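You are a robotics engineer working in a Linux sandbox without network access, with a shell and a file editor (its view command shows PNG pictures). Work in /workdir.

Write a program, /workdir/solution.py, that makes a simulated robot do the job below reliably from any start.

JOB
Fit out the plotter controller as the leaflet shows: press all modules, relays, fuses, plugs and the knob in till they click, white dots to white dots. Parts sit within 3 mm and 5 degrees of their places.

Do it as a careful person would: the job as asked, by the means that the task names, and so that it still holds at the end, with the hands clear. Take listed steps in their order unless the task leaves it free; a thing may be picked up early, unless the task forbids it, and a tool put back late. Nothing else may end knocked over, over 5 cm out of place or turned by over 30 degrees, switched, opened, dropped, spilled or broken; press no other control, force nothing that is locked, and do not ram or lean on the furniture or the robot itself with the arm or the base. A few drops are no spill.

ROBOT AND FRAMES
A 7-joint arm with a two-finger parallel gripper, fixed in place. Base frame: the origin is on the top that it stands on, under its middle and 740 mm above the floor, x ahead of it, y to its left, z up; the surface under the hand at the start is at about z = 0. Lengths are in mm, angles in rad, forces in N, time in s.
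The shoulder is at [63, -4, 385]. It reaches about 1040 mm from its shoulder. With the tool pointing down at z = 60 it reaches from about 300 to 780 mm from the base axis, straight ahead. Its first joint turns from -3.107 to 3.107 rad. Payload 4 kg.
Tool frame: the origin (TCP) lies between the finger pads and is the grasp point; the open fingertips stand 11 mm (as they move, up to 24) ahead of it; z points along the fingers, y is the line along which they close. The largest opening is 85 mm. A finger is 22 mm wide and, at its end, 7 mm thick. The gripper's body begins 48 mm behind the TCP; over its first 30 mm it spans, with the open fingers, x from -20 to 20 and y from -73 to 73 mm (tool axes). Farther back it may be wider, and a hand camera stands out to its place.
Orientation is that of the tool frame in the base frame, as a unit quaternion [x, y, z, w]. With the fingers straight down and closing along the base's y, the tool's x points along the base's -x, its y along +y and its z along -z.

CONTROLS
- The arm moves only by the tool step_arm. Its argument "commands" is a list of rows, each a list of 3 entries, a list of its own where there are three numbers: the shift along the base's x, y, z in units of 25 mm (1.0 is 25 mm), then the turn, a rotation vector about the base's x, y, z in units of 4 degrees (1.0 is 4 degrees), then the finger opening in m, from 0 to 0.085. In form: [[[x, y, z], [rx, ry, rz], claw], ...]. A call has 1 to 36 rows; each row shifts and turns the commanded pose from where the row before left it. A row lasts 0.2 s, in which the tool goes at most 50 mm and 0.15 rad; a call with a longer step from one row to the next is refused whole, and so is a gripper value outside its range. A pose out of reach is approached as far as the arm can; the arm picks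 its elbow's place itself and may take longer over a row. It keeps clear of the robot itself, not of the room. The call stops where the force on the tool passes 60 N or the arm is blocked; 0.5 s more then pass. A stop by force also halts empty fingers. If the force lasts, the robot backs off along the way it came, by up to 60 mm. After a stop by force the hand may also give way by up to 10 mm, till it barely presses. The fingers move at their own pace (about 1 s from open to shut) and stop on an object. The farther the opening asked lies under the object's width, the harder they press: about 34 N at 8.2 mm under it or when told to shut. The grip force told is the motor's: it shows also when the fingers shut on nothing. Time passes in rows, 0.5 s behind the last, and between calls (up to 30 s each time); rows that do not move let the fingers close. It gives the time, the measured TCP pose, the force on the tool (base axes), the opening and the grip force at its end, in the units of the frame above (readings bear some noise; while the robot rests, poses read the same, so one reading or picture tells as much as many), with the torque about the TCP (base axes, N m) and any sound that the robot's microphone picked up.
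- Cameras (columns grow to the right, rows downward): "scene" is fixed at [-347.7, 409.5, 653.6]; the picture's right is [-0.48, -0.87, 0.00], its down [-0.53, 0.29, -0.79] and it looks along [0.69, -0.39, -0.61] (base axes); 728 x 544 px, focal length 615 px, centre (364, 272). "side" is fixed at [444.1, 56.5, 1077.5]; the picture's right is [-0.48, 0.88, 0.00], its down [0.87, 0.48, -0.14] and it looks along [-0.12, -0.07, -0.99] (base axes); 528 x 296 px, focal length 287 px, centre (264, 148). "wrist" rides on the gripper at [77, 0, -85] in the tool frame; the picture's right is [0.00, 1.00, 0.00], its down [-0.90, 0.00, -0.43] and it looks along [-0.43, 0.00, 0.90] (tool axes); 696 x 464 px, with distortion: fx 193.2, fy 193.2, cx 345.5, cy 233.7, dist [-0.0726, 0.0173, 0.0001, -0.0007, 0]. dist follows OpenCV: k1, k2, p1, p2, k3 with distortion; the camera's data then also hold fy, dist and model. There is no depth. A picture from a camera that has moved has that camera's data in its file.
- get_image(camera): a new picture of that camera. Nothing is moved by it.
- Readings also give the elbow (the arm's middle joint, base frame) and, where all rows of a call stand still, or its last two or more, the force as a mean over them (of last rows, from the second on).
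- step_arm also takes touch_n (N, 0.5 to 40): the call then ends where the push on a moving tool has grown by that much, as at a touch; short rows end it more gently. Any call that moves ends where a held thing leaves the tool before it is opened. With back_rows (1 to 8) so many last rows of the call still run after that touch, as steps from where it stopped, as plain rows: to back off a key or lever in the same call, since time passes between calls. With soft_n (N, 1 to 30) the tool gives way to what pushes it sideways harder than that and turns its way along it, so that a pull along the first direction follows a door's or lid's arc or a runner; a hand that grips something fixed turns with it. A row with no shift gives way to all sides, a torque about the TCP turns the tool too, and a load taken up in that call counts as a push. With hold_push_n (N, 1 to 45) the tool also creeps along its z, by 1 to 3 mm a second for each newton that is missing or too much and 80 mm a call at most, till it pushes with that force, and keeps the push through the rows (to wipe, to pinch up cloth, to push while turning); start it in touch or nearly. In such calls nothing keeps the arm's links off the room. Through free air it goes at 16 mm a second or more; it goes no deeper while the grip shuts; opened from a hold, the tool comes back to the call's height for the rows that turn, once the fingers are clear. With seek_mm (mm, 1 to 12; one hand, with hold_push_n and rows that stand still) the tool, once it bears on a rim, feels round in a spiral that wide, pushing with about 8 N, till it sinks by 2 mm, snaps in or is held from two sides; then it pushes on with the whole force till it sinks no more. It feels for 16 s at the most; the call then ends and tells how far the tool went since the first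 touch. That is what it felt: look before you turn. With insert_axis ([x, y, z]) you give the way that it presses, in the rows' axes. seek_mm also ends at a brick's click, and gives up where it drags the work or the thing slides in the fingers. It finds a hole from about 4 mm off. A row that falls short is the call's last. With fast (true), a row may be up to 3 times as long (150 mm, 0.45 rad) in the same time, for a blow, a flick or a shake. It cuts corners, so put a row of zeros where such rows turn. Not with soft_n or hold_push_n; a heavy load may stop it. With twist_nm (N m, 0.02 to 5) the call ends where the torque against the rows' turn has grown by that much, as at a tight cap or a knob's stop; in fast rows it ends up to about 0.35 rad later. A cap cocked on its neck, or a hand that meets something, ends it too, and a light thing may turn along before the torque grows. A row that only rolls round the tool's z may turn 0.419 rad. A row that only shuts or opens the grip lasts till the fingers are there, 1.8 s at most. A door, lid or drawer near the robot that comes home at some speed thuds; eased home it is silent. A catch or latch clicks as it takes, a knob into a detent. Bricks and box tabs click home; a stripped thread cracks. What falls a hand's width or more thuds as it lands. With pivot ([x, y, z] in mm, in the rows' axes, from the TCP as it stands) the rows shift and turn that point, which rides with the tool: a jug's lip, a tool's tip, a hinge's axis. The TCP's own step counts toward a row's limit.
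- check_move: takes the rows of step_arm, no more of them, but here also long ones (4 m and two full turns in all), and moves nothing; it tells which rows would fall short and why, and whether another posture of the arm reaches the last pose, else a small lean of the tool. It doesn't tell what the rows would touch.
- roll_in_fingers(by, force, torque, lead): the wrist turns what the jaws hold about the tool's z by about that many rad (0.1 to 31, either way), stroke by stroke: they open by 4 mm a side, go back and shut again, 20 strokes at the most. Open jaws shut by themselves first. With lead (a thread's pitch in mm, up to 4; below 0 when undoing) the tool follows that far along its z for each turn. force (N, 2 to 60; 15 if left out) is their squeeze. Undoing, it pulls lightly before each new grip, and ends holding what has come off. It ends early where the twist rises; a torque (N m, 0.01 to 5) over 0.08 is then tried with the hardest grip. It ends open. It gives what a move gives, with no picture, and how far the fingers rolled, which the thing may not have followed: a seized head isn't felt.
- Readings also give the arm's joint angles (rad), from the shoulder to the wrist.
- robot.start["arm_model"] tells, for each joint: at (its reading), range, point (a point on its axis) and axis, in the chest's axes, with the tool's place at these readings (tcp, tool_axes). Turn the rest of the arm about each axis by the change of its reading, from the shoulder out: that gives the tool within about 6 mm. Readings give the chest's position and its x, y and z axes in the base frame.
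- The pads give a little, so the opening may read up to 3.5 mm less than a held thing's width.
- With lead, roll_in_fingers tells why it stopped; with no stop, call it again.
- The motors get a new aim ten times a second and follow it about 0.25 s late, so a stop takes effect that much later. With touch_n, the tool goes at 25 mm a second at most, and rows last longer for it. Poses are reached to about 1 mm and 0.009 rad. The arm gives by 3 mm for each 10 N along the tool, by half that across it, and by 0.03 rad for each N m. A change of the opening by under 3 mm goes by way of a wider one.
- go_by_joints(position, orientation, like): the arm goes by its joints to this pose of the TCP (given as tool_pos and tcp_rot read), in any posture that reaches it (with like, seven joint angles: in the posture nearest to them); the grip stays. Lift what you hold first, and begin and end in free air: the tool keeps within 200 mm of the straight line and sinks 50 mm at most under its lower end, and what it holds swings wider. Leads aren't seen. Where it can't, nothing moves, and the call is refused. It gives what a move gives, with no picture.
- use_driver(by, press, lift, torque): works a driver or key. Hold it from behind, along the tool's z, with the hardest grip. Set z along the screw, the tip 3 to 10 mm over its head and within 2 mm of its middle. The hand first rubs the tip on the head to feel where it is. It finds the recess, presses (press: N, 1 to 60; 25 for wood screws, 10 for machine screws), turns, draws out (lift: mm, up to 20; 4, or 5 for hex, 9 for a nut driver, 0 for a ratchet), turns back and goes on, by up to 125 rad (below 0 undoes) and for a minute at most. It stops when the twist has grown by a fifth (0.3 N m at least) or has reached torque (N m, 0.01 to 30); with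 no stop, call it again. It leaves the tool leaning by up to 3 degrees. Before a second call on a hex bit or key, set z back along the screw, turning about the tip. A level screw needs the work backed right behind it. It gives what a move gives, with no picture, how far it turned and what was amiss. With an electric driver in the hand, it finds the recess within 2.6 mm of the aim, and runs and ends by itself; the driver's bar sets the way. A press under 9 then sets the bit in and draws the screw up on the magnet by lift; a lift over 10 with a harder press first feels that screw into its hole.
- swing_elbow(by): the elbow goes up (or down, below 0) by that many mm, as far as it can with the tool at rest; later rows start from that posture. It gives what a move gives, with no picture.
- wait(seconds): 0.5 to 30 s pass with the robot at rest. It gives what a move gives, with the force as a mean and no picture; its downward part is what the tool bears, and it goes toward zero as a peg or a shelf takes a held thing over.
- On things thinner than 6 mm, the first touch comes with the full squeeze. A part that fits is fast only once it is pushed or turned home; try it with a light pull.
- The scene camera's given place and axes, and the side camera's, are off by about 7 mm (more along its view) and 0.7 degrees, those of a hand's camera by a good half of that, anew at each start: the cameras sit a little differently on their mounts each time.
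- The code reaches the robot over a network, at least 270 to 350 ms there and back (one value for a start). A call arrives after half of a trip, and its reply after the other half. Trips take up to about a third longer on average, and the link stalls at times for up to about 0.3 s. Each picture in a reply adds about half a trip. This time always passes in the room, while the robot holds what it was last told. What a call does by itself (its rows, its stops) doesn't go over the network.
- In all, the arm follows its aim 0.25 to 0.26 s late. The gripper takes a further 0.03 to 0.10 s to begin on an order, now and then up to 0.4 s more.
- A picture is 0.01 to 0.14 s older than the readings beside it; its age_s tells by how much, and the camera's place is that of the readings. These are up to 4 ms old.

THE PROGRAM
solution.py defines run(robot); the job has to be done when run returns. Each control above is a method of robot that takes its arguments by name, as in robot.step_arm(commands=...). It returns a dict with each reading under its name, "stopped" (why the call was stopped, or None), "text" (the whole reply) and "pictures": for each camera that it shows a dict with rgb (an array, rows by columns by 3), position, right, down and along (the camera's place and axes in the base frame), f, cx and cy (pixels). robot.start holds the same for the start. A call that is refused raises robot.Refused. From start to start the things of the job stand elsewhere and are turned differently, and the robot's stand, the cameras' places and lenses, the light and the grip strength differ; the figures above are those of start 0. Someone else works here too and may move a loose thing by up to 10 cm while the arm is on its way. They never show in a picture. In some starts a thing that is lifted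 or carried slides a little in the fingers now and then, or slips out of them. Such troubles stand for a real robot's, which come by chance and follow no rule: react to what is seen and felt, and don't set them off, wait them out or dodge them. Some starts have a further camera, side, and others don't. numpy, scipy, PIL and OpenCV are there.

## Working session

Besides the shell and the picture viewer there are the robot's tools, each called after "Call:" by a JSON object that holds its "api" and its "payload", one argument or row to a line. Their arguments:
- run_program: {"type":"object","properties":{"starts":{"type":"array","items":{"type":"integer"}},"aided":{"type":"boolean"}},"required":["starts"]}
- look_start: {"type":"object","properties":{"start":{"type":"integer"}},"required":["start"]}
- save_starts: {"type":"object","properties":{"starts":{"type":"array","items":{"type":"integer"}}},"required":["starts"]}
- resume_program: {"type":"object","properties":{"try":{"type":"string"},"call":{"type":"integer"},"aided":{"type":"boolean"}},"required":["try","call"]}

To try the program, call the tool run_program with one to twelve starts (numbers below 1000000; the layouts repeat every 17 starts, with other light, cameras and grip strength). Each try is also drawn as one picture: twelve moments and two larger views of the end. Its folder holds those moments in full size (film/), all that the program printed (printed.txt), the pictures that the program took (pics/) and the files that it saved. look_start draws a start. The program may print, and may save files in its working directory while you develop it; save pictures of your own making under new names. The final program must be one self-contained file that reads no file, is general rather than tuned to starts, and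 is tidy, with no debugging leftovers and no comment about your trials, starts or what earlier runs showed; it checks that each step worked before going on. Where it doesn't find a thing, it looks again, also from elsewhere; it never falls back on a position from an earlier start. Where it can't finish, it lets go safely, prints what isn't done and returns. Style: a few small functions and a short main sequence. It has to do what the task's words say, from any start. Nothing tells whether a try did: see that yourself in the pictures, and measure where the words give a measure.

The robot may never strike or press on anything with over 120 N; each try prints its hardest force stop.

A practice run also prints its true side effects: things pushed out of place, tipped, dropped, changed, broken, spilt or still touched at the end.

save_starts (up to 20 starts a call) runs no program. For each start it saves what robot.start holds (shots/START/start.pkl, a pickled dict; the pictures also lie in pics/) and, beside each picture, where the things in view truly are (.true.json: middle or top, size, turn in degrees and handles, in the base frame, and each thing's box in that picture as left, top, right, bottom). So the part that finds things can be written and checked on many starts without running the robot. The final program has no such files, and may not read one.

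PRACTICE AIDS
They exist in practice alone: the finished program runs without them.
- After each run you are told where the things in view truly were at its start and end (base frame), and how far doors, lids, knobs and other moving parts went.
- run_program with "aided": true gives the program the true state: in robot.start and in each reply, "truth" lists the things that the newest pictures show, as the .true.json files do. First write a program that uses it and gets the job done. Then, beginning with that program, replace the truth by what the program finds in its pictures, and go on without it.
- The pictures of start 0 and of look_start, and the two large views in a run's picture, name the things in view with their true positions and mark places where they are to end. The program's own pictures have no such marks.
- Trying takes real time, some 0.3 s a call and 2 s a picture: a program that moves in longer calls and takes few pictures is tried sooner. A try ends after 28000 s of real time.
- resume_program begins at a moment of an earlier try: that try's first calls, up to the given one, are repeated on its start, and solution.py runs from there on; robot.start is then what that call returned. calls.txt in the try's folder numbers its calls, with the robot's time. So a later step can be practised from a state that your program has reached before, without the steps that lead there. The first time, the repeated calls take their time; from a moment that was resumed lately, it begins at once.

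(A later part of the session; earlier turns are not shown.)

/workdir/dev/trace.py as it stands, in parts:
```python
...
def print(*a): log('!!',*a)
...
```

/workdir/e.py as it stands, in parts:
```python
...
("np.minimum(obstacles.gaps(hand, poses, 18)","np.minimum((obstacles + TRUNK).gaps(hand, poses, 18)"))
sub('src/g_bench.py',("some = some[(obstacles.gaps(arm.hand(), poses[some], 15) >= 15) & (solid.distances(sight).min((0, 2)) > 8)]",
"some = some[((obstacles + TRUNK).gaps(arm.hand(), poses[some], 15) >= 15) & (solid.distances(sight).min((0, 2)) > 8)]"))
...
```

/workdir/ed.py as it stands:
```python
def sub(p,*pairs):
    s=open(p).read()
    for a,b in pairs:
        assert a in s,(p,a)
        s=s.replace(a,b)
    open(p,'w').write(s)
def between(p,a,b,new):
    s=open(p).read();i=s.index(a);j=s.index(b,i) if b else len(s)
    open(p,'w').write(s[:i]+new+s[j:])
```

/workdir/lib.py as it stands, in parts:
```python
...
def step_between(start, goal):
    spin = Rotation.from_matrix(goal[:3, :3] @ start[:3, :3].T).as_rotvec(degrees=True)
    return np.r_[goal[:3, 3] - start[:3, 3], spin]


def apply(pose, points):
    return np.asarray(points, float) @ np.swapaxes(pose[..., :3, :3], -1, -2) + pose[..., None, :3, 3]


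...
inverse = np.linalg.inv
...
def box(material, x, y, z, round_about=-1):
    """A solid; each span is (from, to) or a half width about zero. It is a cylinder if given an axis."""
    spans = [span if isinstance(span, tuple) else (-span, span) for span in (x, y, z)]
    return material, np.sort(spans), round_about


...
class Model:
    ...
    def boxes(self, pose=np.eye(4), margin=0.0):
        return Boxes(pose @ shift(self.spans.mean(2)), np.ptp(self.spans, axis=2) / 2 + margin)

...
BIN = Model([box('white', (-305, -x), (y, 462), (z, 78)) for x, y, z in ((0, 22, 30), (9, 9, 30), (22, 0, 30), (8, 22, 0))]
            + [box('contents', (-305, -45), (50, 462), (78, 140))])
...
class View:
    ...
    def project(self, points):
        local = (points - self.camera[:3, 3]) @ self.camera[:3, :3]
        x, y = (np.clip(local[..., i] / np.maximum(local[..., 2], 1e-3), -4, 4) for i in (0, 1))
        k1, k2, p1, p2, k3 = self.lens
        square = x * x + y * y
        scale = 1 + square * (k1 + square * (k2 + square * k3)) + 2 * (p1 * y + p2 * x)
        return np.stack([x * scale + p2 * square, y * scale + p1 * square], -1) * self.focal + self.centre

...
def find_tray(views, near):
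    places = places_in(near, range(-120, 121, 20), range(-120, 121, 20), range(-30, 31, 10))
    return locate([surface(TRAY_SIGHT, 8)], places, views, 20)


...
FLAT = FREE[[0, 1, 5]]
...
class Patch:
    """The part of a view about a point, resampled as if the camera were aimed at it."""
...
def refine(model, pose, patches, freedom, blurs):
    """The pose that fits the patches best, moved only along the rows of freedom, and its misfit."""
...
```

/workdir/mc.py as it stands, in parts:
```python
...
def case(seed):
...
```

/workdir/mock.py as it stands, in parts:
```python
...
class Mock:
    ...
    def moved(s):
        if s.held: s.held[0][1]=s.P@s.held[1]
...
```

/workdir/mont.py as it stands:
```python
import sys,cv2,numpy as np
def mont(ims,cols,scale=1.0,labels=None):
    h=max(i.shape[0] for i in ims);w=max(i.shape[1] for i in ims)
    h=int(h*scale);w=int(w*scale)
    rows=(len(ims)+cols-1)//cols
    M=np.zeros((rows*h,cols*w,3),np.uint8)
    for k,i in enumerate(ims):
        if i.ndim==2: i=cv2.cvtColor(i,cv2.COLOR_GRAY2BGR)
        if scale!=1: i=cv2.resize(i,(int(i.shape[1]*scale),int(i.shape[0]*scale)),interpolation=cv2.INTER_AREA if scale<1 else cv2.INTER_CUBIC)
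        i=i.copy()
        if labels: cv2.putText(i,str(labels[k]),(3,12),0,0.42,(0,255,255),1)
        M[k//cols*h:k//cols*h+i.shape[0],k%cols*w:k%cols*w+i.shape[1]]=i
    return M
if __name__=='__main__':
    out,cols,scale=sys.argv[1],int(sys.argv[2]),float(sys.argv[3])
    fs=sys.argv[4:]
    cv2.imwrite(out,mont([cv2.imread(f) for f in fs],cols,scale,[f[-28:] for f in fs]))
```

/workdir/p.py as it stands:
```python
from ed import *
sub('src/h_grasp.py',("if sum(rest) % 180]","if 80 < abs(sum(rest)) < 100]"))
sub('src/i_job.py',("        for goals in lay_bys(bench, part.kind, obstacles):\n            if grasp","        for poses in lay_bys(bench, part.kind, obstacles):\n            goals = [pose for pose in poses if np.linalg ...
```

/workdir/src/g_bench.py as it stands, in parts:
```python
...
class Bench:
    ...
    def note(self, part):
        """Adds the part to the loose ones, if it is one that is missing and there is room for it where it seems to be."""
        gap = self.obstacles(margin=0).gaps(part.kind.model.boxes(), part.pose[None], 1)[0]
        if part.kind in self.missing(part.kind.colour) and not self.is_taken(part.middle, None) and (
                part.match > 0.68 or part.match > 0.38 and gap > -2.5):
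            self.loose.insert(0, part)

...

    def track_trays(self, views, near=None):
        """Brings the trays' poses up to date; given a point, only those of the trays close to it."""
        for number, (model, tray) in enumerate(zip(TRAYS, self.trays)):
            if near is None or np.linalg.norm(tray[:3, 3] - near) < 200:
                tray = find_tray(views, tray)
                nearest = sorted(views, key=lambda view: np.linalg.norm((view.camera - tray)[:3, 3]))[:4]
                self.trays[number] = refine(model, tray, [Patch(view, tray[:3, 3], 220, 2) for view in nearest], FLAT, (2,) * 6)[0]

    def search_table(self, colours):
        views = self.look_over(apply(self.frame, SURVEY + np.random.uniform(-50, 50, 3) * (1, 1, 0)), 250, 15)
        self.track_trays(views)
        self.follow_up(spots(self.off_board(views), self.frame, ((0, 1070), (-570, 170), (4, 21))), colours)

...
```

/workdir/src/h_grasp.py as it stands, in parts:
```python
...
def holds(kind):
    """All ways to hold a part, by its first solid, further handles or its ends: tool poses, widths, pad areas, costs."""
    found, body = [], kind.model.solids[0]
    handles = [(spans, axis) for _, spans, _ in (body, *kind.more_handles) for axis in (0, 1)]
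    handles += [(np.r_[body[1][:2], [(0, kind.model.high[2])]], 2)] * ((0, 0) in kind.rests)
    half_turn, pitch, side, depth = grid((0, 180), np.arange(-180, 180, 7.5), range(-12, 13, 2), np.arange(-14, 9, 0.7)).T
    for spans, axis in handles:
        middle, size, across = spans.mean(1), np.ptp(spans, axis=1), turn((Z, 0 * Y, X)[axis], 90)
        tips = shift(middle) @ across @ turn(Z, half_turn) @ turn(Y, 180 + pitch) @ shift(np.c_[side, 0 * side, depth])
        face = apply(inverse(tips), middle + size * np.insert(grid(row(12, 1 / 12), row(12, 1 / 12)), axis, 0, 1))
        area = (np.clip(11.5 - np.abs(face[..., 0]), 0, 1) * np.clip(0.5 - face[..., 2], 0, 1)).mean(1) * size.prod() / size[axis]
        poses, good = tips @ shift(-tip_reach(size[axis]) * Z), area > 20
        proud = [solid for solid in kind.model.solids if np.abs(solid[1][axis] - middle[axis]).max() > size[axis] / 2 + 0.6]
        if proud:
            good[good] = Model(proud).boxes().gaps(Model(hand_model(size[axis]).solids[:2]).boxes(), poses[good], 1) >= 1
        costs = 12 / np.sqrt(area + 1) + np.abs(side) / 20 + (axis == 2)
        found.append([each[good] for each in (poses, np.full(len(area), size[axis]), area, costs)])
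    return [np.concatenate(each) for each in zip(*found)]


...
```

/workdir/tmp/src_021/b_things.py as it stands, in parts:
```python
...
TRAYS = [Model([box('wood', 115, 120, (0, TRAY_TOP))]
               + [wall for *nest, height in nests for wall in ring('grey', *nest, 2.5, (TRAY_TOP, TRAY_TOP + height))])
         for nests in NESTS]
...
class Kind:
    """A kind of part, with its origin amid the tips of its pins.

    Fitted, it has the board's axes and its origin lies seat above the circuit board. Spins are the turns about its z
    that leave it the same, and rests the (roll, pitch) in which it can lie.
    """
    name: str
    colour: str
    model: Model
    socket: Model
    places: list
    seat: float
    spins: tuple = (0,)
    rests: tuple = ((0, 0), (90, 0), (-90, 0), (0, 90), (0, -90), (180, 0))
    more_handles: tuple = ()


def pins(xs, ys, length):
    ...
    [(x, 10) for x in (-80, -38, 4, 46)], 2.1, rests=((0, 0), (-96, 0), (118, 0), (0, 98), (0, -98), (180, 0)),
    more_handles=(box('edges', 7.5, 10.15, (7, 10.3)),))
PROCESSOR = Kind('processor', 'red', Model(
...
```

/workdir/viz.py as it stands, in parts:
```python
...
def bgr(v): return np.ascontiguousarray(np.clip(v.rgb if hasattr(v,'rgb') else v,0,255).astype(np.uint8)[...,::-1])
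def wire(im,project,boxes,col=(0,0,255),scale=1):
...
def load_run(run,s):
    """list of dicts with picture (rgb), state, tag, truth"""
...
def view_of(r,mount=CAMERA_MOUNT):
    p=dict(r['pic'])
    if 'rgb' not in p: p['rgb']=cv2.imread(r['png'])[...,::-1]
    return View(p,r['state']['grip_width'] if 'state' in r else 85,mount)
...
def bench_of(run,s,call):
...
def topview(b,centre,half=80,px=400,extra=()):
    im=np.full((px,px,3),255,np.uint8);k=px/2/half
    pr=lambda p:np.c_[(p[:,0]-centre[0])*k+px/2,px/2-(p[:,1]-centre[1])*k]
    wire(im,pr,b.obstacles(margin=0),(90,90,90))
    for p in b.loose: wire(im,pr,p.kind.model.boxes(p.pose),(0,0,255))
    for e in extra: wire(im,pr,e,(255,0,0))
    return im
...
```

```bash
cd /workdir && for s in 1011 1012 1015 1016 1007; do echo "=== $s"; grep -v "^    #" runs/021_start$s/log.txt | grep -v -E "^  (grasp|confirm|held|marks)|^>> (pick|press|put)" | awk '/^==/{f=1} f' | grep -E -B1 -A7 "^>> survey" | cut -c1-150; done
```

```text
=== 1011
>> boardsearch
>> survey
>> inspect purple [-87. 279.  12.]
  rec 3 driver [-89.5 272.6  10.9] yaw -162.5 up [-0.  0.  1.] m 0.66 lead 8.7 3.0 
== driver [ 39.3 318.8  19.9] yaw 166.4 up [-0.  0.  1.] m 0.75 lead 15.0
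++ fitted driver
== driver [ 13.9 476.2   7.5] yaw 5.7 up [-0.99 -0.   -0.14] m 0.63 lead 11.7
== driver [635.6 207.7  16.5] yaw -60.0 up [-0.99  0.   -0.14] m 1.00 lead 9.0
== driver [635.9 207.6  19.9] yaw 120.0 up [0. 0. 1.] m 1.00 lead 9.0
--
>> boardsearch
>> survey
>> inspect red [649. 253.  12.]
  rec 3 red fuse [648.6 250.3  11.4] yaw -165.2 up [-0.  1.  0.] m 0.78 lead 8.0 1.9 
  rec 3 processor [644.  251.5   6.2] yaw -15.6 up [-0.53 -0.63  0.57] m 0.01 lead 1.6 6.7 
== red fuse [648.6 250.3  11.4] yaw -165.2 up [-0.  1.  0.] m 0.78 lead 8.0
== red fuse [257.3 348.2  46.3] yaw 0.0 up [0. 1. 0.] m 1.00 lead 9.0
++ fitted red fuse
== processor [201.8 443.5   9.1] yaw 3.7 up [-0.  0.  1.] m 0.81 lead 27.5
=== 1012
  rec 3 motor plug [338.3 480.4  42.9] yaw 87.3 up [-0.02  0.13 -0.99] m 0.52 lead 0.3 3.3 
>> survey
>> inspect green [449.  -5.   4.]
  rec 3 motor plug [445.3   4.8  11. ] yaw -125.6 up [-0.  0.  1.] m 0.80 lead 14.4 2.9 
== motor plug [107.  259.1  11. ] yaw 88.6 up [ 0. -0.  1.] m 0.84 lead 11.8
++ fitted motor plug
== motor plug [394.4 478.1  11. ] yaw 3.7 up [-0.  0.  1.] m 0.80 lead 10.2
++ fitted motor plug
== motor plug [445.3   4.8  11. ] yaw -125.6 up [-0.  0.  1.] m 0.80 lead 14.4
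=== 1015
>> boardsearch
>> survey
>> inspect purple [ 861. -236.   12.]
  rec 3 driver [ 850.9 -233.5    7.5] yaw -97.5 up [-0.99 -0.   -0.14] m 0.38 lead 16.5 3.2 
  rec 4 driver [ 850.9 -233.4    7.5] yaw -97.3 up [-0.99 -0.   -0.14] m 0.37 lead 17.3 4.8 
  rec 5 driver [ 850.9 -233.4    7.5] yaw -97.2 up [-0.99 -0.   -0.14] m 0.34 lead 15.5 5.5 
== driver [ 608.5 -368.    19.9] yaw 175.4 up [-0.  0.  1.] m 0.67 lead 17.1
++ fitted driver
>> near [ 608.51 -367.96   19.9 ]
>> boardsearch
>> survey
>> inspect purple [ 861. -236.   12.]
  rec 3 driver [ 850.8 -233.6    7.5] yaw -97.9 up [-0.99 -0.   -0.14] m 0.35 lead 16.0 3.1 
  rec 4 driver [ 850.8 -233.5    7.5] yaw -97.7 up [-0.99  0.   -0.14] m 0.35 lead 17.1 4.5 
  rec 5 driver [ 850.9 -233.5    7.5] yaw -97.6 up [-0.99  0.   -0.14] m 0.32 lead 13.3 5.6 
== driver [ 567.5 -393.1   10.9] yaw -89.3 up [-0. -0.  1.] m 0.56 lead 9.1
++ fitted driver
>> near [ 567.51 -393.11   10.9 ]
>> boardsearch
>> survey
>> inspect purple [ 861. -236.   12.]
  rec 3 driver [ 850.9 -233.5    7.5] yaw -97.8 up [-0.99  0.   -0.14] m 0.35 lead 16.4 3.9 
  rec 4 driver [ 850.9 -233.4    7.5] yaw -97.5 up [-0.99  0.   -0.14] m 0.36 lead 17.2 5.1 
  rec 5 driver [ 850.9 -233.3    7.5] yaw -97.2 up [-0.99  0.   -0.14] m 0.33 lead 13.5 6.3 
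== driver [ 768.8 -292.    19.9] yaw 83.1 up [-0.  0.  1.] m 0.78 lead 12.3
++ fitted driver
>> near [ 768.77 -291.99   19.9 ]
=== 1016
>> boardsearch
>> survey
>> inspect yellow [291. 184.  12.]
  rec 3 yellow fuse [286.4 185.1  11.4] yaw 84.7 up [0. 1. 0.] m 0.64 lead 6.5 2.0 
== yellow fuse [286.4 185.1  11.4] yaw 84.7 up [0. 1. 0.] m 0.64 lead 6.5
== yellow fuse [362.1 537.5  46.3] yaw -90.0 up [0. 1. 0.] m 1.00 lead 9.0
++ fitted yellow fuse
== red fuse [337.7 281.3  11.4] yaw 17.3 up [-0.  1.  0.] m 0.79 lead 4.5
== red fuse [364.3 412.6  46.3] yaw -90.0 up [0. 1. 0.] m 1.00 lead 9.0
=== 1007
>> boardsearch
>> survey
>> inspect red [ 623. -194.   20.]
  rec 3 red fuse [ 623.7 -187.9    2.4] yaw 91.0 up [0. 1. 0.] m 0.00 lead 0.0 1.8 
  rec 3 processor [ 623.7 -197.3   18.2] yaw 84.3 up [-0.  0.  1.] m 0.80 lead 37.3 7.4 
== processor [ 623.7 -197.3   18.2] yaw 84.3 up [-0.  0.  1.] m 0.80 lead 37.3
++ fitted processor
== display [ 795. -183.   17.] yaw 24.6 up [-0.  0.  1.] m 0.70 lead 13.7
++ fitted display
```

```bash
cd /workdir && grep -E "rec . driver \[ 85" runs/021_start1015/log.txt runs/020_start12/log.txt runs/020_start46/log.txt runs/019_start12/log.txt| cut -c1-140 | head -40; cat > t12.py <<'E'
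from viz import *
R=load_run(21,1015);b=bench_of(21,1015,400)
ims=[]
sel=[r for r in R if r['tag'].startswith('inspect purple [ 861')][:10]
m=np.array([850.9,-233.5,7.5])
for r in sel:
    v=view_of(r,b.arm.mount);im=cv2.resize(bgr(v),None,fx=4,fy=4,interpolation=cv2.INTER_CUBIC)
    wire(im,v.project,BIN.boxes(b.furniture[2][1]),(0,0,255),4)
    c=np.int32(v.project(m)*4);im=np.pad(im,((300,300),(300,300),(0,0)))[c[1]+100:c[1]+500,c[0]+100:c[0]+500];ims.append(im);print(np.linalg.norm(v.camera[:3,3]-m))
cv2.imwrite('tmp/a.png',np.vstack([np.hstack(ims[:5]),np.hstack(ims[5:])]))
E
python3 t12.py
```

```text
runs/021_start1015/log.txt:  rec 3 driver [ 850.9 -233.5    7.5] yaw -97.9 up [-0.99  0.   -0.14] m 0.36 lead 15.0 3.9 
runs/021_start1015/log.txt:  rec 4 driver [ 850.8 -233.4    7.5] yaw -97.7 up [-0.99 -0.   -0.14] m 0.35 lead 12.7 5.5 
runs/021_start1015/log.txt:  rec 5 driver [ 850.9 -233.3    7.5] yaw -97.2 up [-0.99  0.   -0.14] m 0.34 lead 13.4 6.3 
runs/021_start1015/log.txt:  rec 3 driver [ 850.9 -233.5    7.5] yaw -97.5 up [-0.99 -0.   -0.14] m 0.38 lead 16.5 3.2 
runs/021_start1015/log.txt:  rec 4 driver [ 850.9 -233.4    7.5] yaw -97.3 up [-0.99 -0.   -0.14] m 0.37 lead 17.3 4.8 
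runs/021_start1015/log.txt:  rec 5 driver [ 850.9 -233.4    7.5] yaw -97.2 up [-0.99 -0.   -0.14] m 0.34 lead 15.5 5.5 
runs/021_start1015/log.txt:  rec 3 driver [ 850.8 -233.6    7.5] yaw -97.9 up [-0.99 -0.   -0.14] m 0.35 lead 16.0 3.1 
runs/021_start1015/log.txt:  rec 4 driver [ 850.8 -233.5    7.5] yaw -97.7 up [-0.99  0.   -0.14] m 0.35 lead 17.1 4.5 
runs/021_start1015/log.txt:  rec 5 driver [ 850.9 -233.5    7.5] yaw -97.6 up [-0.99  0.   -0.14] m 0.32 lead 13.3 5.6 
runs/021_start1015/log.txt:  rec 3 driver [ 850.9 -233.5    7.5] yaw -97.8 up [-0.99  0.   -0.14] m 0.35 lead 16.4 3.9 
runs/021_start1015/log.txt:  rec 4 driver [ 850.9 -233.4    7.5] yaw -97.5 up [-0.99  0.   -0.14] m 0.36 lead 17.2 5.1 
runs/021_start1015/log.txt:  rec 5 driver [ 850.9 -233.3    7.5] yaw -97.2 up [-0.99  0.   -0.14] m 0.33 lead 13.5 6.3 
runs/021_start1015/log.txt:  rec 3 driver [ 850.9 -233.3    7.5] yaw -96.9 up [-0.99  0.   -0.14] m 0.39 lead 9.2 3.7 
runs/021_start1015/log.txt:  rec 4 driver [ 850.9 -233.2    7.5] yaw -97.1 up [-0.99 -0.   -0.14] m 0.38 lead 9.3 4.5 
runs/021_start1015/log.txt:  rec 5 driver [ 850.8 -233.4    7.5] yaw -97.4 up [-0.99 -0.   -0.14] m 0.39 lead 10.4 6.2 
runs/020_start12/log.txt:  rec 3 driver [ 851.2 -233.8    7.5] yaw -97.4 up [-0.99  0.   -0.14] m 0.49 lead 13.6 4.0 TRUE purple driver modu
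runs/020_start12/log.txt:  rec 4 driver [ 851.2 -233.7    7.5] yaw -97.5 up [-0.99 -0.   -0.14] m 0.47 lead 13.5 5.4 TRUE purple driver modu
runs/020_start12/log.txt:  rec 5 driver [ 851.2 -233.7    7.5] yaw -97.5 up [-0.99  0.   -0.14] m 0.46 lead 15.0 5.8 TRUE purple driver modu
runs/020_start12/log.txt:  rec 3 driver [ 855.7 -182.1    7.5] yaw -111.0 up [-0.99  0.   -0.14] m 0.57 lead 13.8 4.5 TRUE purple driver mod
runs/020_start12/log.txt:  rec 3 driver [ 854.8 -181.9    7.5] yaw -111.9 up [-0.99  0.   -0.14] m 0.54 lead 18.5 3.7 TRUE purple driver mod
runs/020_start12/log.txt:  rec 4 driver [ 854.9 -181.9    7.5] yaw -111.7 up [-0.99  0.   -0.14] m 0.48 lead 19.4 4.8 TRUE purple driver mod
runs/020_start12/log.txt:  rec 5 driver [ 855.  -182.     7.5] yaw -111.6 up [-0.99  0.   -0.14] m 0.47 lead 18.5 6.5 TRUE purple driver mod
runs/020_start12/log.txt:  rec 3 driver [ 855.6 -179.7    7.5] yaw -114.9 up [-0.99  0.   -0.14] m 0.46 lead 18.1 3.5 TRUE purple driver mod
runs/020_start12/log.txt:  rec 4 driver [ 855.6 -179.6    7.5] yaw -114.9 up [-0.99 -0.   -0.14] m 0.46 lead 14.5 4.8 TRUE purple driver mod
runs/020_start12/log.txt:  rec 5 driver [ 855.6 -179.6    7.5] yaw -115.1 up [-0.99 -0.   -0.14] m 0.48 lead 16.8 6.3 TRUE purple driver mod
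runs/020_start12/log.txt:  rec 3 driver [ 855.2 -179.3    7.5] yaw -114.5 up [-0.99  0.   -0.14] m 0.50 lead 17.0 3.2 TRUE purple driver mod
runs/020_start12/log.txt:  rec 4 driver [ 855.2 -179.3    7.5] yaw -114.3 up [-0.99  0.   -0.14] m 0.46 lead 13.1 4.5 TRUE purple driver mod
runs/020_start12/log.txt:  rec 5 driver [ 855.2 -179.3    7.5] yaw -114.6 up [-0.99 -0.   -0.14] m 0.49 lead 17.2 5.8 TRUE purple driver mod
runs/020_start12/log.txt:  rec 3 driver [ 854.6 -175.     7.5] yaw -116.7 up [-0.99 -0.   -0.14] m 0.49 lead 15.7 3.8 TRUE purple driver mod
runs/020_start12/log.txt:  rec 4 driver [ 854.8 -175.1    7.5] yaw -116.8 up [-0.99  0.   -0.14] m 0.49 lead 16.0 5.4 TRUE purple driver mod
runs/020_start12/log.txt:  rec 5 driver [ 854.8 -175.     7.5] yaw -116.4 up [-0.99  0.   -0.14] m 0.45 lead 14.4 6.3 TRUE purple driver mod
runs/020_start12/log.txt:  rec 3 driver [ 855.3 -171.2    7.5] yaw -121.9 up [-0.99  0.   -0.14] m 0.51 lead 18.2 4.0 TRUE purple driver mod
runs/020_start12/log.txt:  rec 4 driver [ 855.5 -171.3    7.5] yaw -121.9 up [-0.99  0.   -0.14] m 0.48 lead 19.1 5.8 TRUE purple driver mod
runs/020_start12/log.txt:  rec 5 driver [ 855.5 -171.2    7.5] yaw -122.2 up [-0.99 -0.   -0.14] m 0.49 lead 19.6 6.0 TRUE purple driver mod
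runs/020_start12/log.txt:  rec 3 driver [ 857.  -161.3    7.5] yaw -131.7 up [-0.99  0.   -0.14] m 0.51 lead 17.0 3.8 TRUE purple driver mod
runs/020_start12/log.txt:  rec 4 driver [ 857.  -161.4    7.5] yaw -131.2 up [-0.99 -0.   -0.14] m 0.49 lead 19.8 6.0 TRUE purple driver mod
runs/020_start12/log.txt:  rec 5 driver [ 857.  -161.4    7.5] yaw -131.3 up [-0.99 -0.   -0.14] m 0.46 lead 22.0 5.0 TRUE purple driver mod
runs/020_start12/log.txt:  rec 3 driver [ 857.7 -157.9    7.5] yaw -133.1 up [-0.99  0.   -0.14] m 0.54 lead 15.4 3.1 TRUE purple driver mod
runs/020_start12/log.txt:  rec 4 driver [ 857.8 -158.     7.5] yaw -133.1 up [-0.99 -0.   -0.14] m 0.47 lead 16.9 4.3 TRUE purple driver mod
runs/020_start12/log.txt:  rec 5 driver [ 857.9 -158.     7.5] yaw -132.8 up [-0.99 -0.   -0.14] m 0.44 lead 16.8 5.3 TRUE purple driver mod
147.8244099779301
207.69800814416948
201.5599376411108
209.75069795327903
209.470655725857
157.42401483310735
207.75672785981098
214.02226398197377
159.6519634066548
300.2233758140926
```

View /workdir/tmp/a.png

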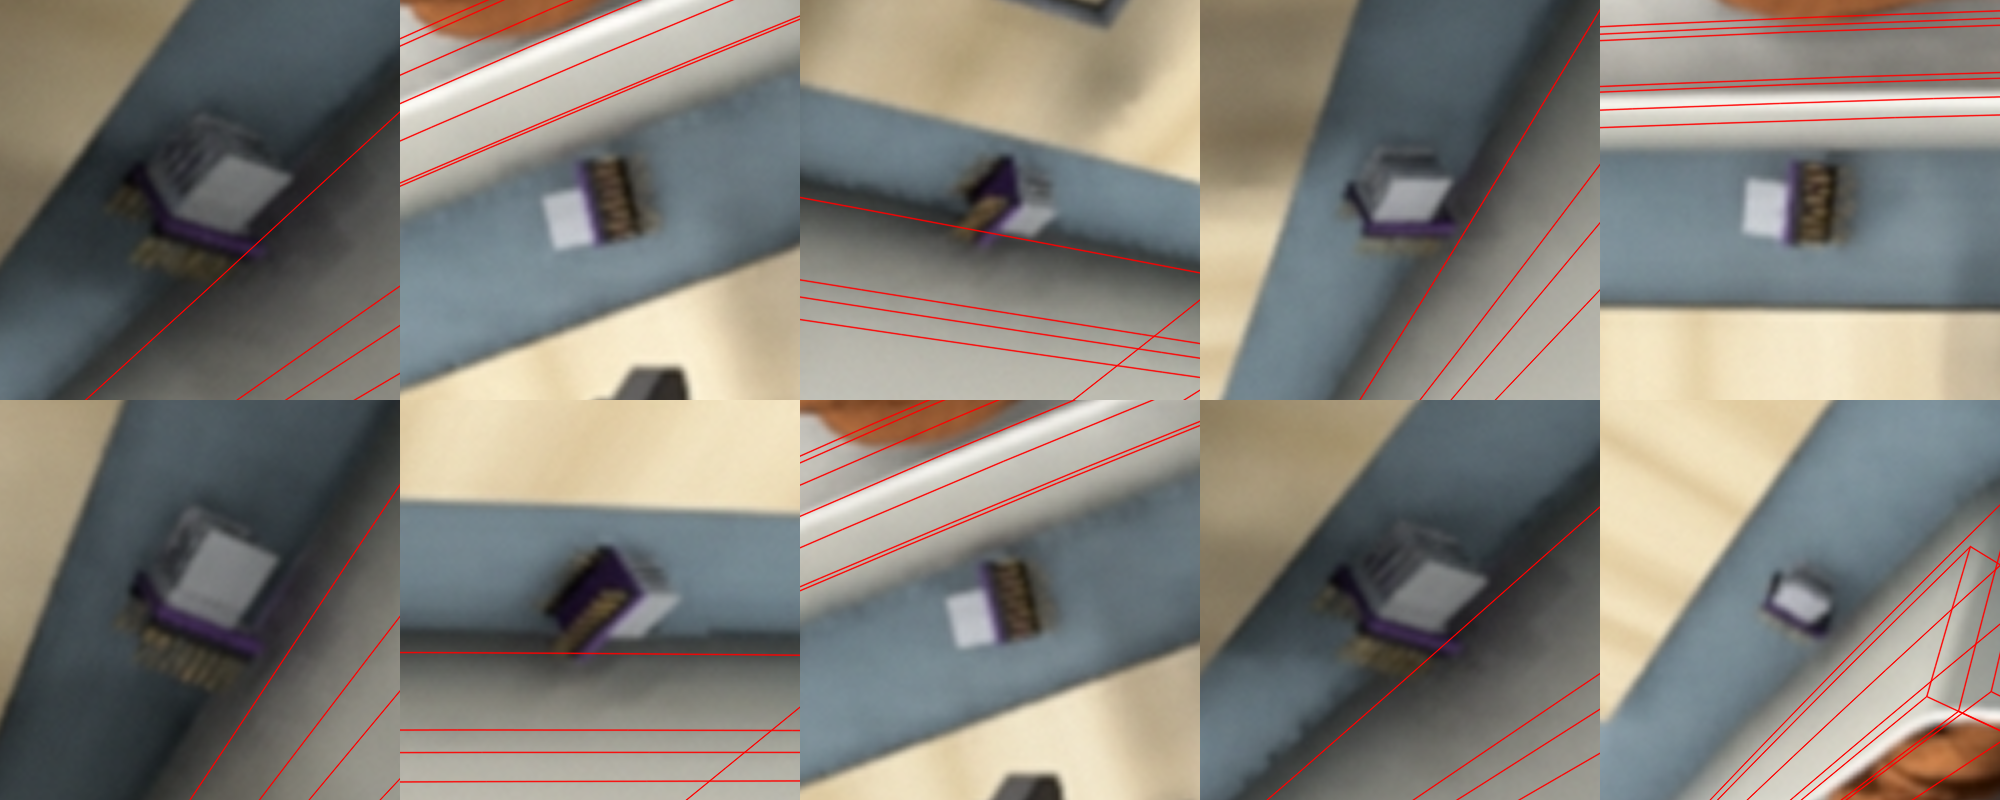

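```bash
cd /workdir && python3 - <<'E'
import glob,re
import numpy as np
rows=[]
key={'motor plug':'motor','power plug':'power','driver':'driver','red fuse':'red blade','yellow fuse':'yellow blade','processor':'processor','display':'display','relay':'relay','knob':'knob'}
for f in sorted(glob.glob('/workdir/runs/01[6-9]_*/log.txt')+glob.glob('/workdir/runs/02[01]_*/log.txt')):
    for l in open(f):
        m=re.match(r'  rec (\d) (.*?) \[(.*?)\] yaw.* m (\S+) lead (\S+) \S+ ?(.*)',l)
        if m:
            t=m[6];ok='?' if not t.strip() else 'T' if key[m[2]] in t else 'F'
            rows.append((float(m[4]),float(m[5]),ok,m[2],m[1],f[14:27],m[3],t[:60]))
for r in sorted(rows):
    if 0.2<r[0]<0.47 and r[0]+min(r[1],15)/100>0.36 and not ('driver'==r[3] and r[6].strip().startswith('85')): print(*r)
E
```

```text
0.23 13.6 T red fuse 3 019_start27/l 279.4 128.5  22.6 TRUE red blade fuse [281.0, 127.0, 32.0] -45.0 1
0.23 14.7 ? processor 3 021_start1006  110.  -154.     4.3 
0.24 13.8 F knob 3 019_start12/l  478.5 -323.8   33.9 TRUE red blade fuse [464.0, -318.0, 33.0] -101.0 1
0.25 11.1 F red fuse 3 019_start34/l 203.3 146.   29.  TRUE red processor module [207.0, 154.0, 18.0] 77.0 0
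0.25 13.3 F knob 3 016_start11/l 304.5 134.    3.7 TRUE none
0.27 9.3 F knob 3 019_start28/l 374.1 230.   28.  TRUE purple driver module [374.0, 226.0, 33.0] 6.0 0
0.3 7.2 F red fuse 3 019_start20/l  471.9 -174.6   11.4 TRUE red processor module [455.0, -165.0, 9.0] -28.0 0
0.3 7.4 F knob 3 019_start20/l  626.5 -207.6   17.  TRUE grey display module [626.0, -205.0, 17.0] -123.0 0
0.3 8.2 F red fuse 3 019_start28/l  10.2 459.5  11.4 TRUE red processor module [20.0, 442.0, 9.0] 119.0 0
0.3 11.6 F knob 4 019_start16/l 546.2 131.1  29.1 TRUE red processor module [544.0, 130.0, 32.0] -135.0 3
0.3 22.0 F knob 3 019_start12/l   68.5 -264.4    8.1 TRUE green motor plug [62.0, -259.0, 11.0] -57.0 0
0.31 7.3 F red fuse 3 016_start7/lo 149.5 354.7  11.5 TRUE red processor module [169.0, 359.0, 14.0] -167.0 16
0.32 4.8 F display 3 019_start28/l 398.4 335.1  11.2 TRUE none
0.32 16.5 F knob 3 019_start12/l  439.5 -157.5   26.9 TRUE red processor module [431.0, -146.0, 31.0] -101.0 0
0.33 4.5 ? knob 3 021_start1015  722.2 -180.9   17.1 
0.33 6.3 F knob 3 016_start15/l 427.9 150.9  17.  TRUE grey display module [433.0, 141.0, 17.0] -50.0 0
0.34 2.8 F knob 4 019_start12/l  462.8 -318.9   18.9 TRUE red blade fuse [464.0, -318.0, 33.0] -101.0 1
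0.34 4.2 F motor plug 5 016_start1/lo  433.4 -384.2   26.  TRUE none
0.34 4.2 F red fuse 3 016_start1/lo 534.7 -97.4  11.4 TRUE red processor module [530.0, -100.0, 9.0] -150.0 0
0.34 5.0 F red fuse 3 020_start46/l  714.2 -482.4   13.4 TRUE red processor module [734.0, -480.0, 9.0] -174.0 0
0.34 10.5 F knob 5 016_start13/l 389.2 689.7   5.  TRUE none
0.34 10.9 F red fuse 3 016_start2/lo 242.3 724.6   2.7 TRUE red processor module [246.0, 716.0, 18.0] 116.0 0
0.35 3.9 F knob 3 016_start1/lo  606.4 -260.7   18.1 TRUE grey display module [611.0, -262.0, 17.0] 12.0 0
0.35 4.4 F red fuse 3 020_start22/l 699.5 -55.6  13.3 TRUE red processor module [692.0, -73.0, 9.0] 68.0 0
0.35 7.2 F knob 3 016_start5/lo  103.4 -145.1    9.1 TRUE none
0.36 0.6 F knob 3 019_start28/l  308.1 -107.4    8.  TRUE none
0.36 0.7 F display 3 019_start22/l 657.3 183.7   8.  TRUE none
0.36 0.7 F display 3 019_start28/l 400.1 170.7  28.  TRUE blue relay [390.0, 173.0, 33.0] 5.0 0
0.36 0.7 F knob 5 019_start27/l  571.8 -170.2    9.1 TRUE none
0.36 1.0 F knob 3 019_start16/l 502.6 -78.3   2.2 TRUE none
0.36 2.3 F knob 3 019_start19/l 180.4 544.2  14.  TRUE grey display module [181.0, 552.0, 12.0] -98.0 24
0.36 3.9 F processor 3 016_start15/l  174.4 -212.4    2.6 TRUE red blade fuse [185.0, -207.0, 12.0] 2.0 90
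0.36 4.4 F knob 3 019_start22/l  177.  -157.3    3.3 TRUE none
0.36 5.2 ? display 3 021_start1008   97.1 -112.5   -2.5 
0.36 8.6 F knob 4 016_start13/l 388.4 684.8   8.  TRUE none
0.37 0.8 ? knob 3 021_start1006  623.2 -195.4    9.1 
0.37 0.9 F knob 4 019_start28/l 382.5 -83.6   9.1 TRUE none
0.37 1.1 F knob 4 019_start12/l  261.8 -332.6    8.  TRUE none
0.37 4.2 ? knob 3 021_start1011 313.6 193.    8.1 
0.37 4.3 F knob 3 016_start11/l 411.8 240.6  19.9 TRUE red blade fuse [414.0, 241.0, 32.0] -174.0 0
0.37 5.1 F knob 3 016_start7/lo 418.  510.8  18.1 TRUE grey display module [418.0, 509.0, 17.0] -27.0 0
0.37 10.5 F red fuse 3 020_start9/lo 103.1 700.3  11.4 TRUE red processor module [83.0, 697.0, 9.0] 9.0 0
0.38 0.1 F knob 5 016_start11/l 235.6   9.9   9.1 TRUE none
0.38 0.3 F knob 3 020_start13/l 288.  635.9  18.1 TRUE grey display module [296.0, 637.0, 17.0] 26.0 0
0.38 0.9 F display 5 016_start4/lo  391.1 -627.7   -2.4 TRUE none
0.38 0.9 F knob 3 019_start12/l  464.4 -234.2   21.4 TRUE none
0.38 1.4 T driver 4 016_start13/l 529.7 746.5  13.1 TRUE purple driver module [528.0, 745.0, 10.0] 125.0 96
0.38 1.5 F knob 3 019_start23/l  522.2 -302.5   18.1 TRUE grey display module [511.0, -307.0, 17.0] -10.0 0
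0.38 1.5 F knob 5 016_start11/l 417.5 238.9  19.5 TRUE red blade fuse [414.0, 241.0, 32.0] -174.0 0
0.38 2.1 F knob 3 019_start16/l  281.4 -159.5    7.2 TRUE none
0.38 2.3 F red fuse 3 019_start16/l 498.4 -52.4  37.4 TRUE orange power plug [497.0, -53.0, 34.0] -135.0 0
0.38 2.6 F knob 5 019_start12/l  262.1 -332.7    8.  TRUE none
0.38 3.1 ? red fuse 3 021_start1015  713.9 -481.9   14.2 
0.38 4.5 F knob 3 019_start28/l 338.5 392.   18.1 TRUE grey display module [334.0, 402.0, 17.0] 151.0 0
0.38 7.8 ? knob 3 021_start1005 183.9 562.2  12.  
0.39 0.3 F knob 3 020_start41/l 416.7 511.3  18.1 TRUE grey display module [418.0, 509.0, 17.0] -27.0 0
0.39 0.5 F display 3 016_start4/lo  380.7 -616.8   13.7 TRUE none
0.39 1.0 F knob 5 019_start22/l  173.4 -160.7    8.  TRUE none
0.39 1.6 F red fuse 3 016_start1/lo  655.9 -448.7    2.4 TRUE red processor module [662.0, -430.0, 18.0] -150.0 0
0.39 2.2 ? knob 3 021_start1013 293.5 460.7   9.1 
0.39 2.6 T display 3 019_start12/l  422.9 -201.8   31.7 TRUE grey display module [420.0, -203.0, 31.0] -100.0 0
0.39 3.3 ? red fuse 3 021_start1012  78.6 695.8  11.4 
0.39 5.4 F knob 3 019_start8/lo 305.5 174.8   8.1 TRUE grey display module [308.0, 185.0, 8.0] -116.0 0
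0.39 7.0 F knob 3 020_start28/l 342.2 395.7  17.1 TRUE grey display module [334.0, 402.0, 17.0] 151.0 0
0.39 13.8 T driver 3 019_start12/l  860.3 -120.2    7.5 TRUE purple driver module [861.0, -120.0, 8.0] -158.0 98
0.39 33.2 F knob 3 019_start28/l 247.   50.3  -2.3 TRUE none
0.4 0.2 ? red fuse 3 021_start1000 110.5 492.5  11.4 
0.4 0.2 F knob 5 019_start28/l 382.7  23.5   6.1 TRUE none
0.4 0.3 ? red fuse 3 021_start1015 535.3 -63.8  11.4 
0.4 0.5 F knob 4 016_start11/l 235.    9.6   9.1 TRUE none
0.4 1.0 T driver 3 020_start12/l  860.3 -147.9    4.6 TRUE purple driver module [864.0, -146.0, 8.0] -149.0 98
0.4 1.7 F knob 5 019_start12/l  462.9 -317.7   28.1 TRUE red blade fuse [464.0, -318.0, 33.0] -101.0 1
0.4 3.0 T driver 3 016_start13/l 531.  748.5  13.1 TRUE purple driver module [530.0, 747.0, 10.0] 125.0 96
0.4 3.4 F display 3 019_start28/l  308.1 -112.2    1.1 TRUE none
0.4 4.2 ? red fuse 3 021_start1011 187.7 442.5  13.8 
0.4 4.8 F red fuse 3 020_start43/l  78.8 696.7  11.4 TRUE red processor module [84.0, 697.0, 9.0] 9.0 0
0.4 4.9 F red fuse 3 016_start5/lo 686.6 -84.5  14.9 TRUE red processor module [692.0, -73.0, 9.0] 68.0 0
0.4 6.2 F knob 3 016_start13/l 388.2 684.5   8.  TRUE none
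0.4 8.6 F knob 3 019_start28/l 340.4 259.9  28.1 TRUE green motor plug [329.0, 265.0, 34.0] 6.0 0
0.4 15.9 T driver 5 019_start12/l  860.4 -120.2    7.5 TRUE purple driver module [861.0, -120.0, 8.0] -158.0 98
0.4 20.5 F knob 3 016_start11/l  457.8 -443.3   17.1 TRUE none
0.4 31.3 F knob 3 019_start28/l 446.4 192.3  54.4 TRUE blue relay [422.0, 176.0, 33.0] 5.0 0
0.41 0.1 T driver 4 016_start13/l 529.7 746.9  13.1 TRUE purple driver module [529.0, 745.0, 10.0] 125.0 96
0.41 0.7 F red fuse 3 020_start12/l  739.4 -479.5   11.4 TRUE red processor module [734.0, -480.0, 9.0] -174.0 0
0.41 0.9 F display 4 016_start4/lo  391.  -627.7   -2.3 TRUE none
0.41 1.0 T driver 5 016_start13/l 529.5 745.9  10.  TRUE purple driver module [528.0, 745.0, 10.0] 125.0 96
0.41 1.2 F knob 3 016_start4/lo  803.  -174.4   18.1 TRUE grey display module [795.0, -183.0, 17.0] 24.0 0
0.41 1.4 F motor plug 3 019_start23/l  347.8 -388.4   26.5 TRUE none
0.41 1.4 T driver 4 016_start13/l 529.6 746.4  13.1 TRUE purple driver module [528.0, 745.0, 10.0] 125.0 96
0.41 1.6 F knob 3 016_start11/l 234.6   8.7   8.1 TRUE none
0.41 2.0 ? knob 3 021_start1007  794.1 -182.    18.1 
0.41 2.0 T driver 4 016_start13/l 527.6 744.6  13.1 TRUE purple driver module [526.0, 743.0, 10.0] 125.0 96
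0.41 2.1 F motor plug 4 016_start1/lo  432.8 -384.1   26.  TRUE none
0.41 4.2 F knob 3 019_start12/l  136.6 -259.4    8.  TRUE none
0.41 4.5 ? knob 3 021_start1008 664.1 148.1  18.1 
0.41 5.0 F knob 5 019_start28/l 377.2 225.9  21.7 TRUE purple driver module [374.0, 226.0, 33.0] 6.0 0
0.41 5.1 F knob 3 016_start11/l 339.1 391.1  18.1 TRUE grey display module [334.0, 402.0, 17.0] 151.0 0
0.41 5.5 F display 5 019_start16/l 534.5 278.1  -1.7 TRUE none
0.41 5.9 F red fuse 3 019_start22/l 686.7 -85.4  15.4 TRUE red processor module [692.0, -73.0, 9.0] 68.0 0
0.41 9.4 F knob 5 019_start12/l  142.8 -260.1    8.  TRUE none
0.42 0.0 T driver 5 016_start13/l 531.  747.8  10.  TRUE purple driver module [530.0, 747.0, 10.0] 125.0 96
0.42 0.1 T driver 4 016_start13/l 531.2 748.   13.1 TRUE purple driver module [530.0, 747.0, 10.0] 125.0 96
0.42 0.2 F motor plug 3 016_start1/lo  256.  -394.3    6.  TRUE none
0.42 0.3 T driver 5 016_start13/l 531.2 748.   10.  TRUE purple driver module [530.0, 747.0, 10.0] 125.0 96
0.42 0.5 ? knob 3 021_start1012 442.5 733.5   9.1 
0.42 1.0 F knob 4 019_start12/l  156.7 -332.6    8.  TRUE none
0.42 1.1 T driver 3 016_start11/l 475.6 354.1  10.9 TRUE purple driver module [476.0, 354.0, 11.0] 159.0 180
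0.42 1.4 F display 3 019_start16/l 462.5 -79.9   6.2 TRUE none
0.42 2.3 T driver 3 016_start13/l 529.5 746.5  13.1 TRUE purple driver module [528.0, 745.0, 10.0] 125.0 96
0.42 2.9 T driver 3 019_start8/lo -94.2 268.2  19.1 TRUE purple driver module [-90.0, 273.0, 11.0] -162.0 0
0.42 3.4 F knob 4 016_start11/l 412.8 241.3  19.5 TRUE red blade fuse [414.0, 241.0, 32.0] -174.0 0
0.42 3.5 T driver 3 016_start13/l 529.5 746.5  13.1 TRUE purple driver module [528.0, 745.0, 10.0] 125.0 96
0.42 4.1 F knob 3 019_start16/l 482.8 225.    8.1 TRUE grey display module [492.0, 223.0, 8.0] 2.0 0
0.42 5.2 F red fuse 3 019_start14/l 276.  769.5   2.4 TRUE red processor module [284.0, 765.0, 18.0] 20.0 0
0.42 7.5 T driver 3 020_start13/l  80.7 481.1  10.9 TRUE purple driver module [80.0, 481.0, 11.0] 89.0 0
0.42 8.1 F knob 4 016_start2/lo 180.3 543.9  13.6 TRUE grey display module [181.0, 552.0, 12.0] -98.0 24
0.42 17.2 T driver 4 019_start12/l  860.4 -120.2    7.5 TRUE purple driver module [861.0, -120.0, 8.0] -158.0 98
0.43 0.4 T driver 3 016_start11/l 475.7 354.   10.9 TRUE purple driver module [476.0, 354.0, 11.0] 159.0 180
0.43 1.0 F power plug 3 016_start0/lo 205.5 156.   20.8 TRUE red processor module [207.0, 154.0, 18.0] 77.0 0
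0.43 1.5 F knob 3 019_start28/l 395.5 179.2  28.1 TRUE blue relay [390.0, 173.0, 33.0] 5.0 0
0.43 1.8 T driver 4 016_start13/l 531.4 748.5  13.1 TRUE purple driver module [530.0, 747.0, 10.0] 125.0 96
0.43 2.3 ? knob 3 021_start1000 103.3 393.2   9.1 
0.43 2.3 T driver 3 016_start11/l 475.7 354.   10.9 TRUE purple driver module [476.0, 354.0, 11.0] 159.0 180
0.43 2.4 T driver 3 016_start13/l 531.3 748.3  13.1 TRUE purple driver module [530.0, 747.0, 10.0] 125.0 96
0.43 2.9 F display 3 019_start28/l 387.2 382.8   2.5 TRUE none
0.43 3.4 T driver 3 016_start13/l 529.9 747.2  13.1 TRUE purple driver module [529.0, 745.0, 10.0] 125.0 96
0.43 8.3 F knob 3 019_start28/l 249.5  49.   -2.1 TRUE none
0.44 0.0 T driver 4 016_start11/l 475.9 353.9  10.9 TRUE purple driver module [476.0, 354.0, 11.0] 159.0 180
0.44 0.5 T driver 4 016_start11/l 475.9 354.   10.9 TRUE purple driver module [476.0, 354.0, 11.0] 159.0 180
0.44 1.9 F knob 4 019_start28/l 235.4  10.6   9.1 TRUE none
0.44 2.3 T driver 3 016_start13/l 527.5 744.8  13.1 TRUE purple driver module [526.0, 743.0, 10.0] 125.0 96
0.44 3.0 T driver 3 016_start13/l 531.4 748.2  13.1 TRUE purple driver module [530.0, 747.0, 10.0] 125.0 96
0.44 6.9 F display 4 019_start16/l 535.9 278.2  -2.5 TRUE none
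0.44 7.8 F knob 3 019_start28/l 266.9 232.3  52.  TRUE purple driver module [249.0, 213.0, 33.0] 6.0 0
0.44 10.8 T driver 5 020_start43/l 398.8 636.1   7.5 TRUE purple driver module [399.0, 636.0, 8.0] -154.0 98
0.44 14.7 T driver 3 020_start43/l 398.7 636.1   7.5 TRUE purple driver module [399.0, 636.0, 8.0] -154.0 98
0.45 0.4 F display 3 019_start12/l  192.6 -185.3    2.1 TRUE none
0.45 0.4 F knob 3 020_start35/l  599.2 -260.6   18.2 TRUE grey display module [611.0, -262.0, 17.0] 12.0 0
0.45 0.7 T driver 5 016_start13/l 527.2 744.   10.  TRUE purple driver module [526.0, 743.0, 10.0] 125.0 96
0.45 0.8 F knob 3 019_start12/l  202.9 -260.7    8.  TRUE none
0.45 0.8 F knob 5 019_start28/l 381.7 -83.3   9.1 TRUE none
0.45 1.0 F display 3 019_start22/l 623.5 203.3  21.4 TRUE none
0.45 1.7 T driver 4 016_start13/l 531.4 748.1  13.1 TRUE purple driver module [530.0, 747.0, 10.0] 125.0 96
0.45 1.9 T driver 3 016_start11/l 475.7 353.8  10.9 TRUE purple driver module [476.0, 354.0, 11.0] 159.0 180
0.45 1.9 T driver 4 016_start13/l 527.5 744.7  13.1 TRUE purple driver module [526.0, 743.0, 10.0] 125.0 96
0.45 2.1 F knob 4 019_start22/l  174.9 -160.2    7.3 TRUE none
0.45 2.7 T driver 3 016_start13/l 531.3 748.5  13.1 TRUE purple driver module [530.0, 747.0, 10.0] 125.0 96
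0.45 3.1 T driver 3 016_start13/l 527.5 744.5  13.1 TRUE purple driver module [526.0, 743.0, 10.0] 125.0 96
0.45 3.3 T driver 3 016_start11/l 475.7 354.   10.9 TRUE purple driver module [476.0, 354.0, 11.0] 159.0 180
0.45 4.2 F knob 3 019_start28/l 379.2 227.3  22.6 TRUE purple driver module [374.0, 226.0, 33.0] 6.0 0
0.45 5.2 F knob 5 019_start16/l  280.5 -159.2    6.4 TRUE none
0.45 7.0 F knob 3 019_start12/l  142.9 -259.8    8.  TRUE none
0.45 9.9 T driver 3 018_start30/l 545.4 757.4  10.9 TRUE purple driver module [546.0, 758.0, 11.0] 133.0 0
0.45 16.8 F knob 3 019_start12/l 325.6 182.4  35.8 TRUE none
0.45 17.5 T driver 3 020_start12/l  863.7 -146.1    7.5 TRUE purple driver module [864.0, -146.0, 8.0] -149.0 98
0.46 0.1 F motor plug 5 019_start23/l  388.2 -384.7   28.7 TRUE none
0.46 0.3 F display 4 016_start13/l 121.  142.4  13.7 TRUE none
0.46 0.3 T driver 5 016_start13/l 530.9 747.7  13.1 TRUE purple driver module [530.0, 747.0, 10.0] 125.0 96
0.46 1.4 T driver 3 016_start11/l 475.8 354.1  10.9 TRUE purple driver module [476.0, 354.0, 11.0] 159.0 180
0.46 1.5 F knob 3 019_start12/l  157.3 -332.6    6.6 TRUE none
0.46 5.7 F knob 3 016_start7/lo 221.1 409.4  18.1 TRUE grey display module [216.0, 411.0, 17.0] -30.0 0
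0.46 7.3 T driver 3 016_start13/l 546.3 758.3  10.9 TRUE purple driver module [546.0, 757.0, 11.0] 133.0 0
0.46 8.0 F knob 4 019_start12/l  136.5 -259.6    8.  TRUE none
0.46 8.5 T driver 3 020_start13/l 546.7 758.9  10.9 TRUE purple driver module [546.0, 758.0, 11.0] 133.0 0
0.46 10.3 T driver 3 018_start13/l 546.6 758.5  10.9 TRUE purple driver module [546.0, 758.0, 11.0] 133.0 0
0.46 10.8 T driver 4 018_start30/l 545.5 757.4  10.9 TRUE purple driver module [546.0, 758.0, 11.0] 133.0 0
0.46 12.5 T driver 4 020_start43/l 398.8 636.    7.5 TRUE purple driver module [399.0, 636.0, 8.0] -154.0 98
```

```bash
cd /workdir && grep -h "rec . driver" runs/01[4-9]_*/log.txt runs/02*/log.txt | grep -v "TRUE purple" | grep -E "m (-?0\.[0-3]|-)" | grep -v "\[ 85" | cut -c1-150 | head -20; python3 - <<'E'
from ed import *
sub('src/b_things.py',('''    that leave it the same, and rests the (roll, pitch) in which it can lie.
''','''    that leave it the same, and rests the (roll, pitch) in which it can lie. A match under least_match may be chance.
'''),('''    more_handles: tuple = ()
''','''    more_handles: tuple = ()
    least_match: float = 0.38
'''),("more_handles=(box('edges', 7.5, 10.15, (7, 10.3)),))","more_handles=(box('edges', 7.5, 10.15, (7, 10.3)),), least_match=0.24)"))
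sub('src/g_bench.py',("part.match > 0.38 and gap","part.match > part.kind.least_match and gap"))
between('src/g_bench.py','    def track_trays(','    def search_table(','''    def track_trays(self, views, near=None):
        """Brings the trays' poses up to date; given a point, only if a tray close to it has clearly moved."""
        for number, (model, before) in enumerate(zip(TRAYS, self.trays)):
            if near is None or np.linalg.norm(before[:3, 3] - near) < 200:
                tray = find_tray(views, before)
                nearest = sorted(views, key=lambda view: np.linalg.norm((view.camera - tray)[:3, 3]))[:4]
                tray, _ = refine(model, tray, [Patch(view, tray[:3, 3], 220, 2) for view in nearest], FLAT, (2,) * 6)
                if near is None or np.linalg.norm(step_between(before, tray)) > 4:
                    self.trays[number] = tray

''')
sub('src/h_grasp.py',("handles = [(spans, axis) for _, spans, _ in (body, *kind.more_handles) for axis in (0, 1)]","handles = [(spans, axis) for _, spans, round_about in (body, *kind.more_handles) for axis in range(1 + (round_about < 0))]"))
E
python3 build.py;  export OMP_NUM_THREADS=1 OPENBLAS_NUM_THREADS=1; (nohup nice python3 mc3.py dropped 'range(57,330)' > tmp/d1.txt 2>&1 &); cat > t15.py <<'E'
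import sys;sys.argv=['','moved','[]']
from mc3 import *
ims=[]
for seed in (4,10,127,242):
    b,p,rng=case(seed);print(seed,seed%17,p.middle,apply(inverse(b.frame),[p.middle]));ims.append(topview(b,p.middle,250,500))
cv2.imwrite('tmp/a.png',np.hstack(ims))
E
python3 t15.py
```

```text
  rec 3 driver [291.1 -61.3   7.5] yaw -118.5 up [ 0.99  0.   -0.14] m -0.10 lead 1.1 3.9 TRUE none
  rec 3 driver [-78.9 272.5   7.5] yaw 4.5 up [-0.99  0.   -0.14] m -0.03 lead 2.1 4.4 
4 4 [ 853.35 -541.56   10.9 ] [[  9.27 117.38  10.9 ]]
10 10 [713.18 126.32  11.01] [[624.89 111.02  11.01]]
127 8 [ 28.61 532.25   7.46] [[143.77  49.01   7.46]]
242 4 [ 858.82 -501.65   10.9 ] [[ 4.41 77.39 10.9 ]]
```

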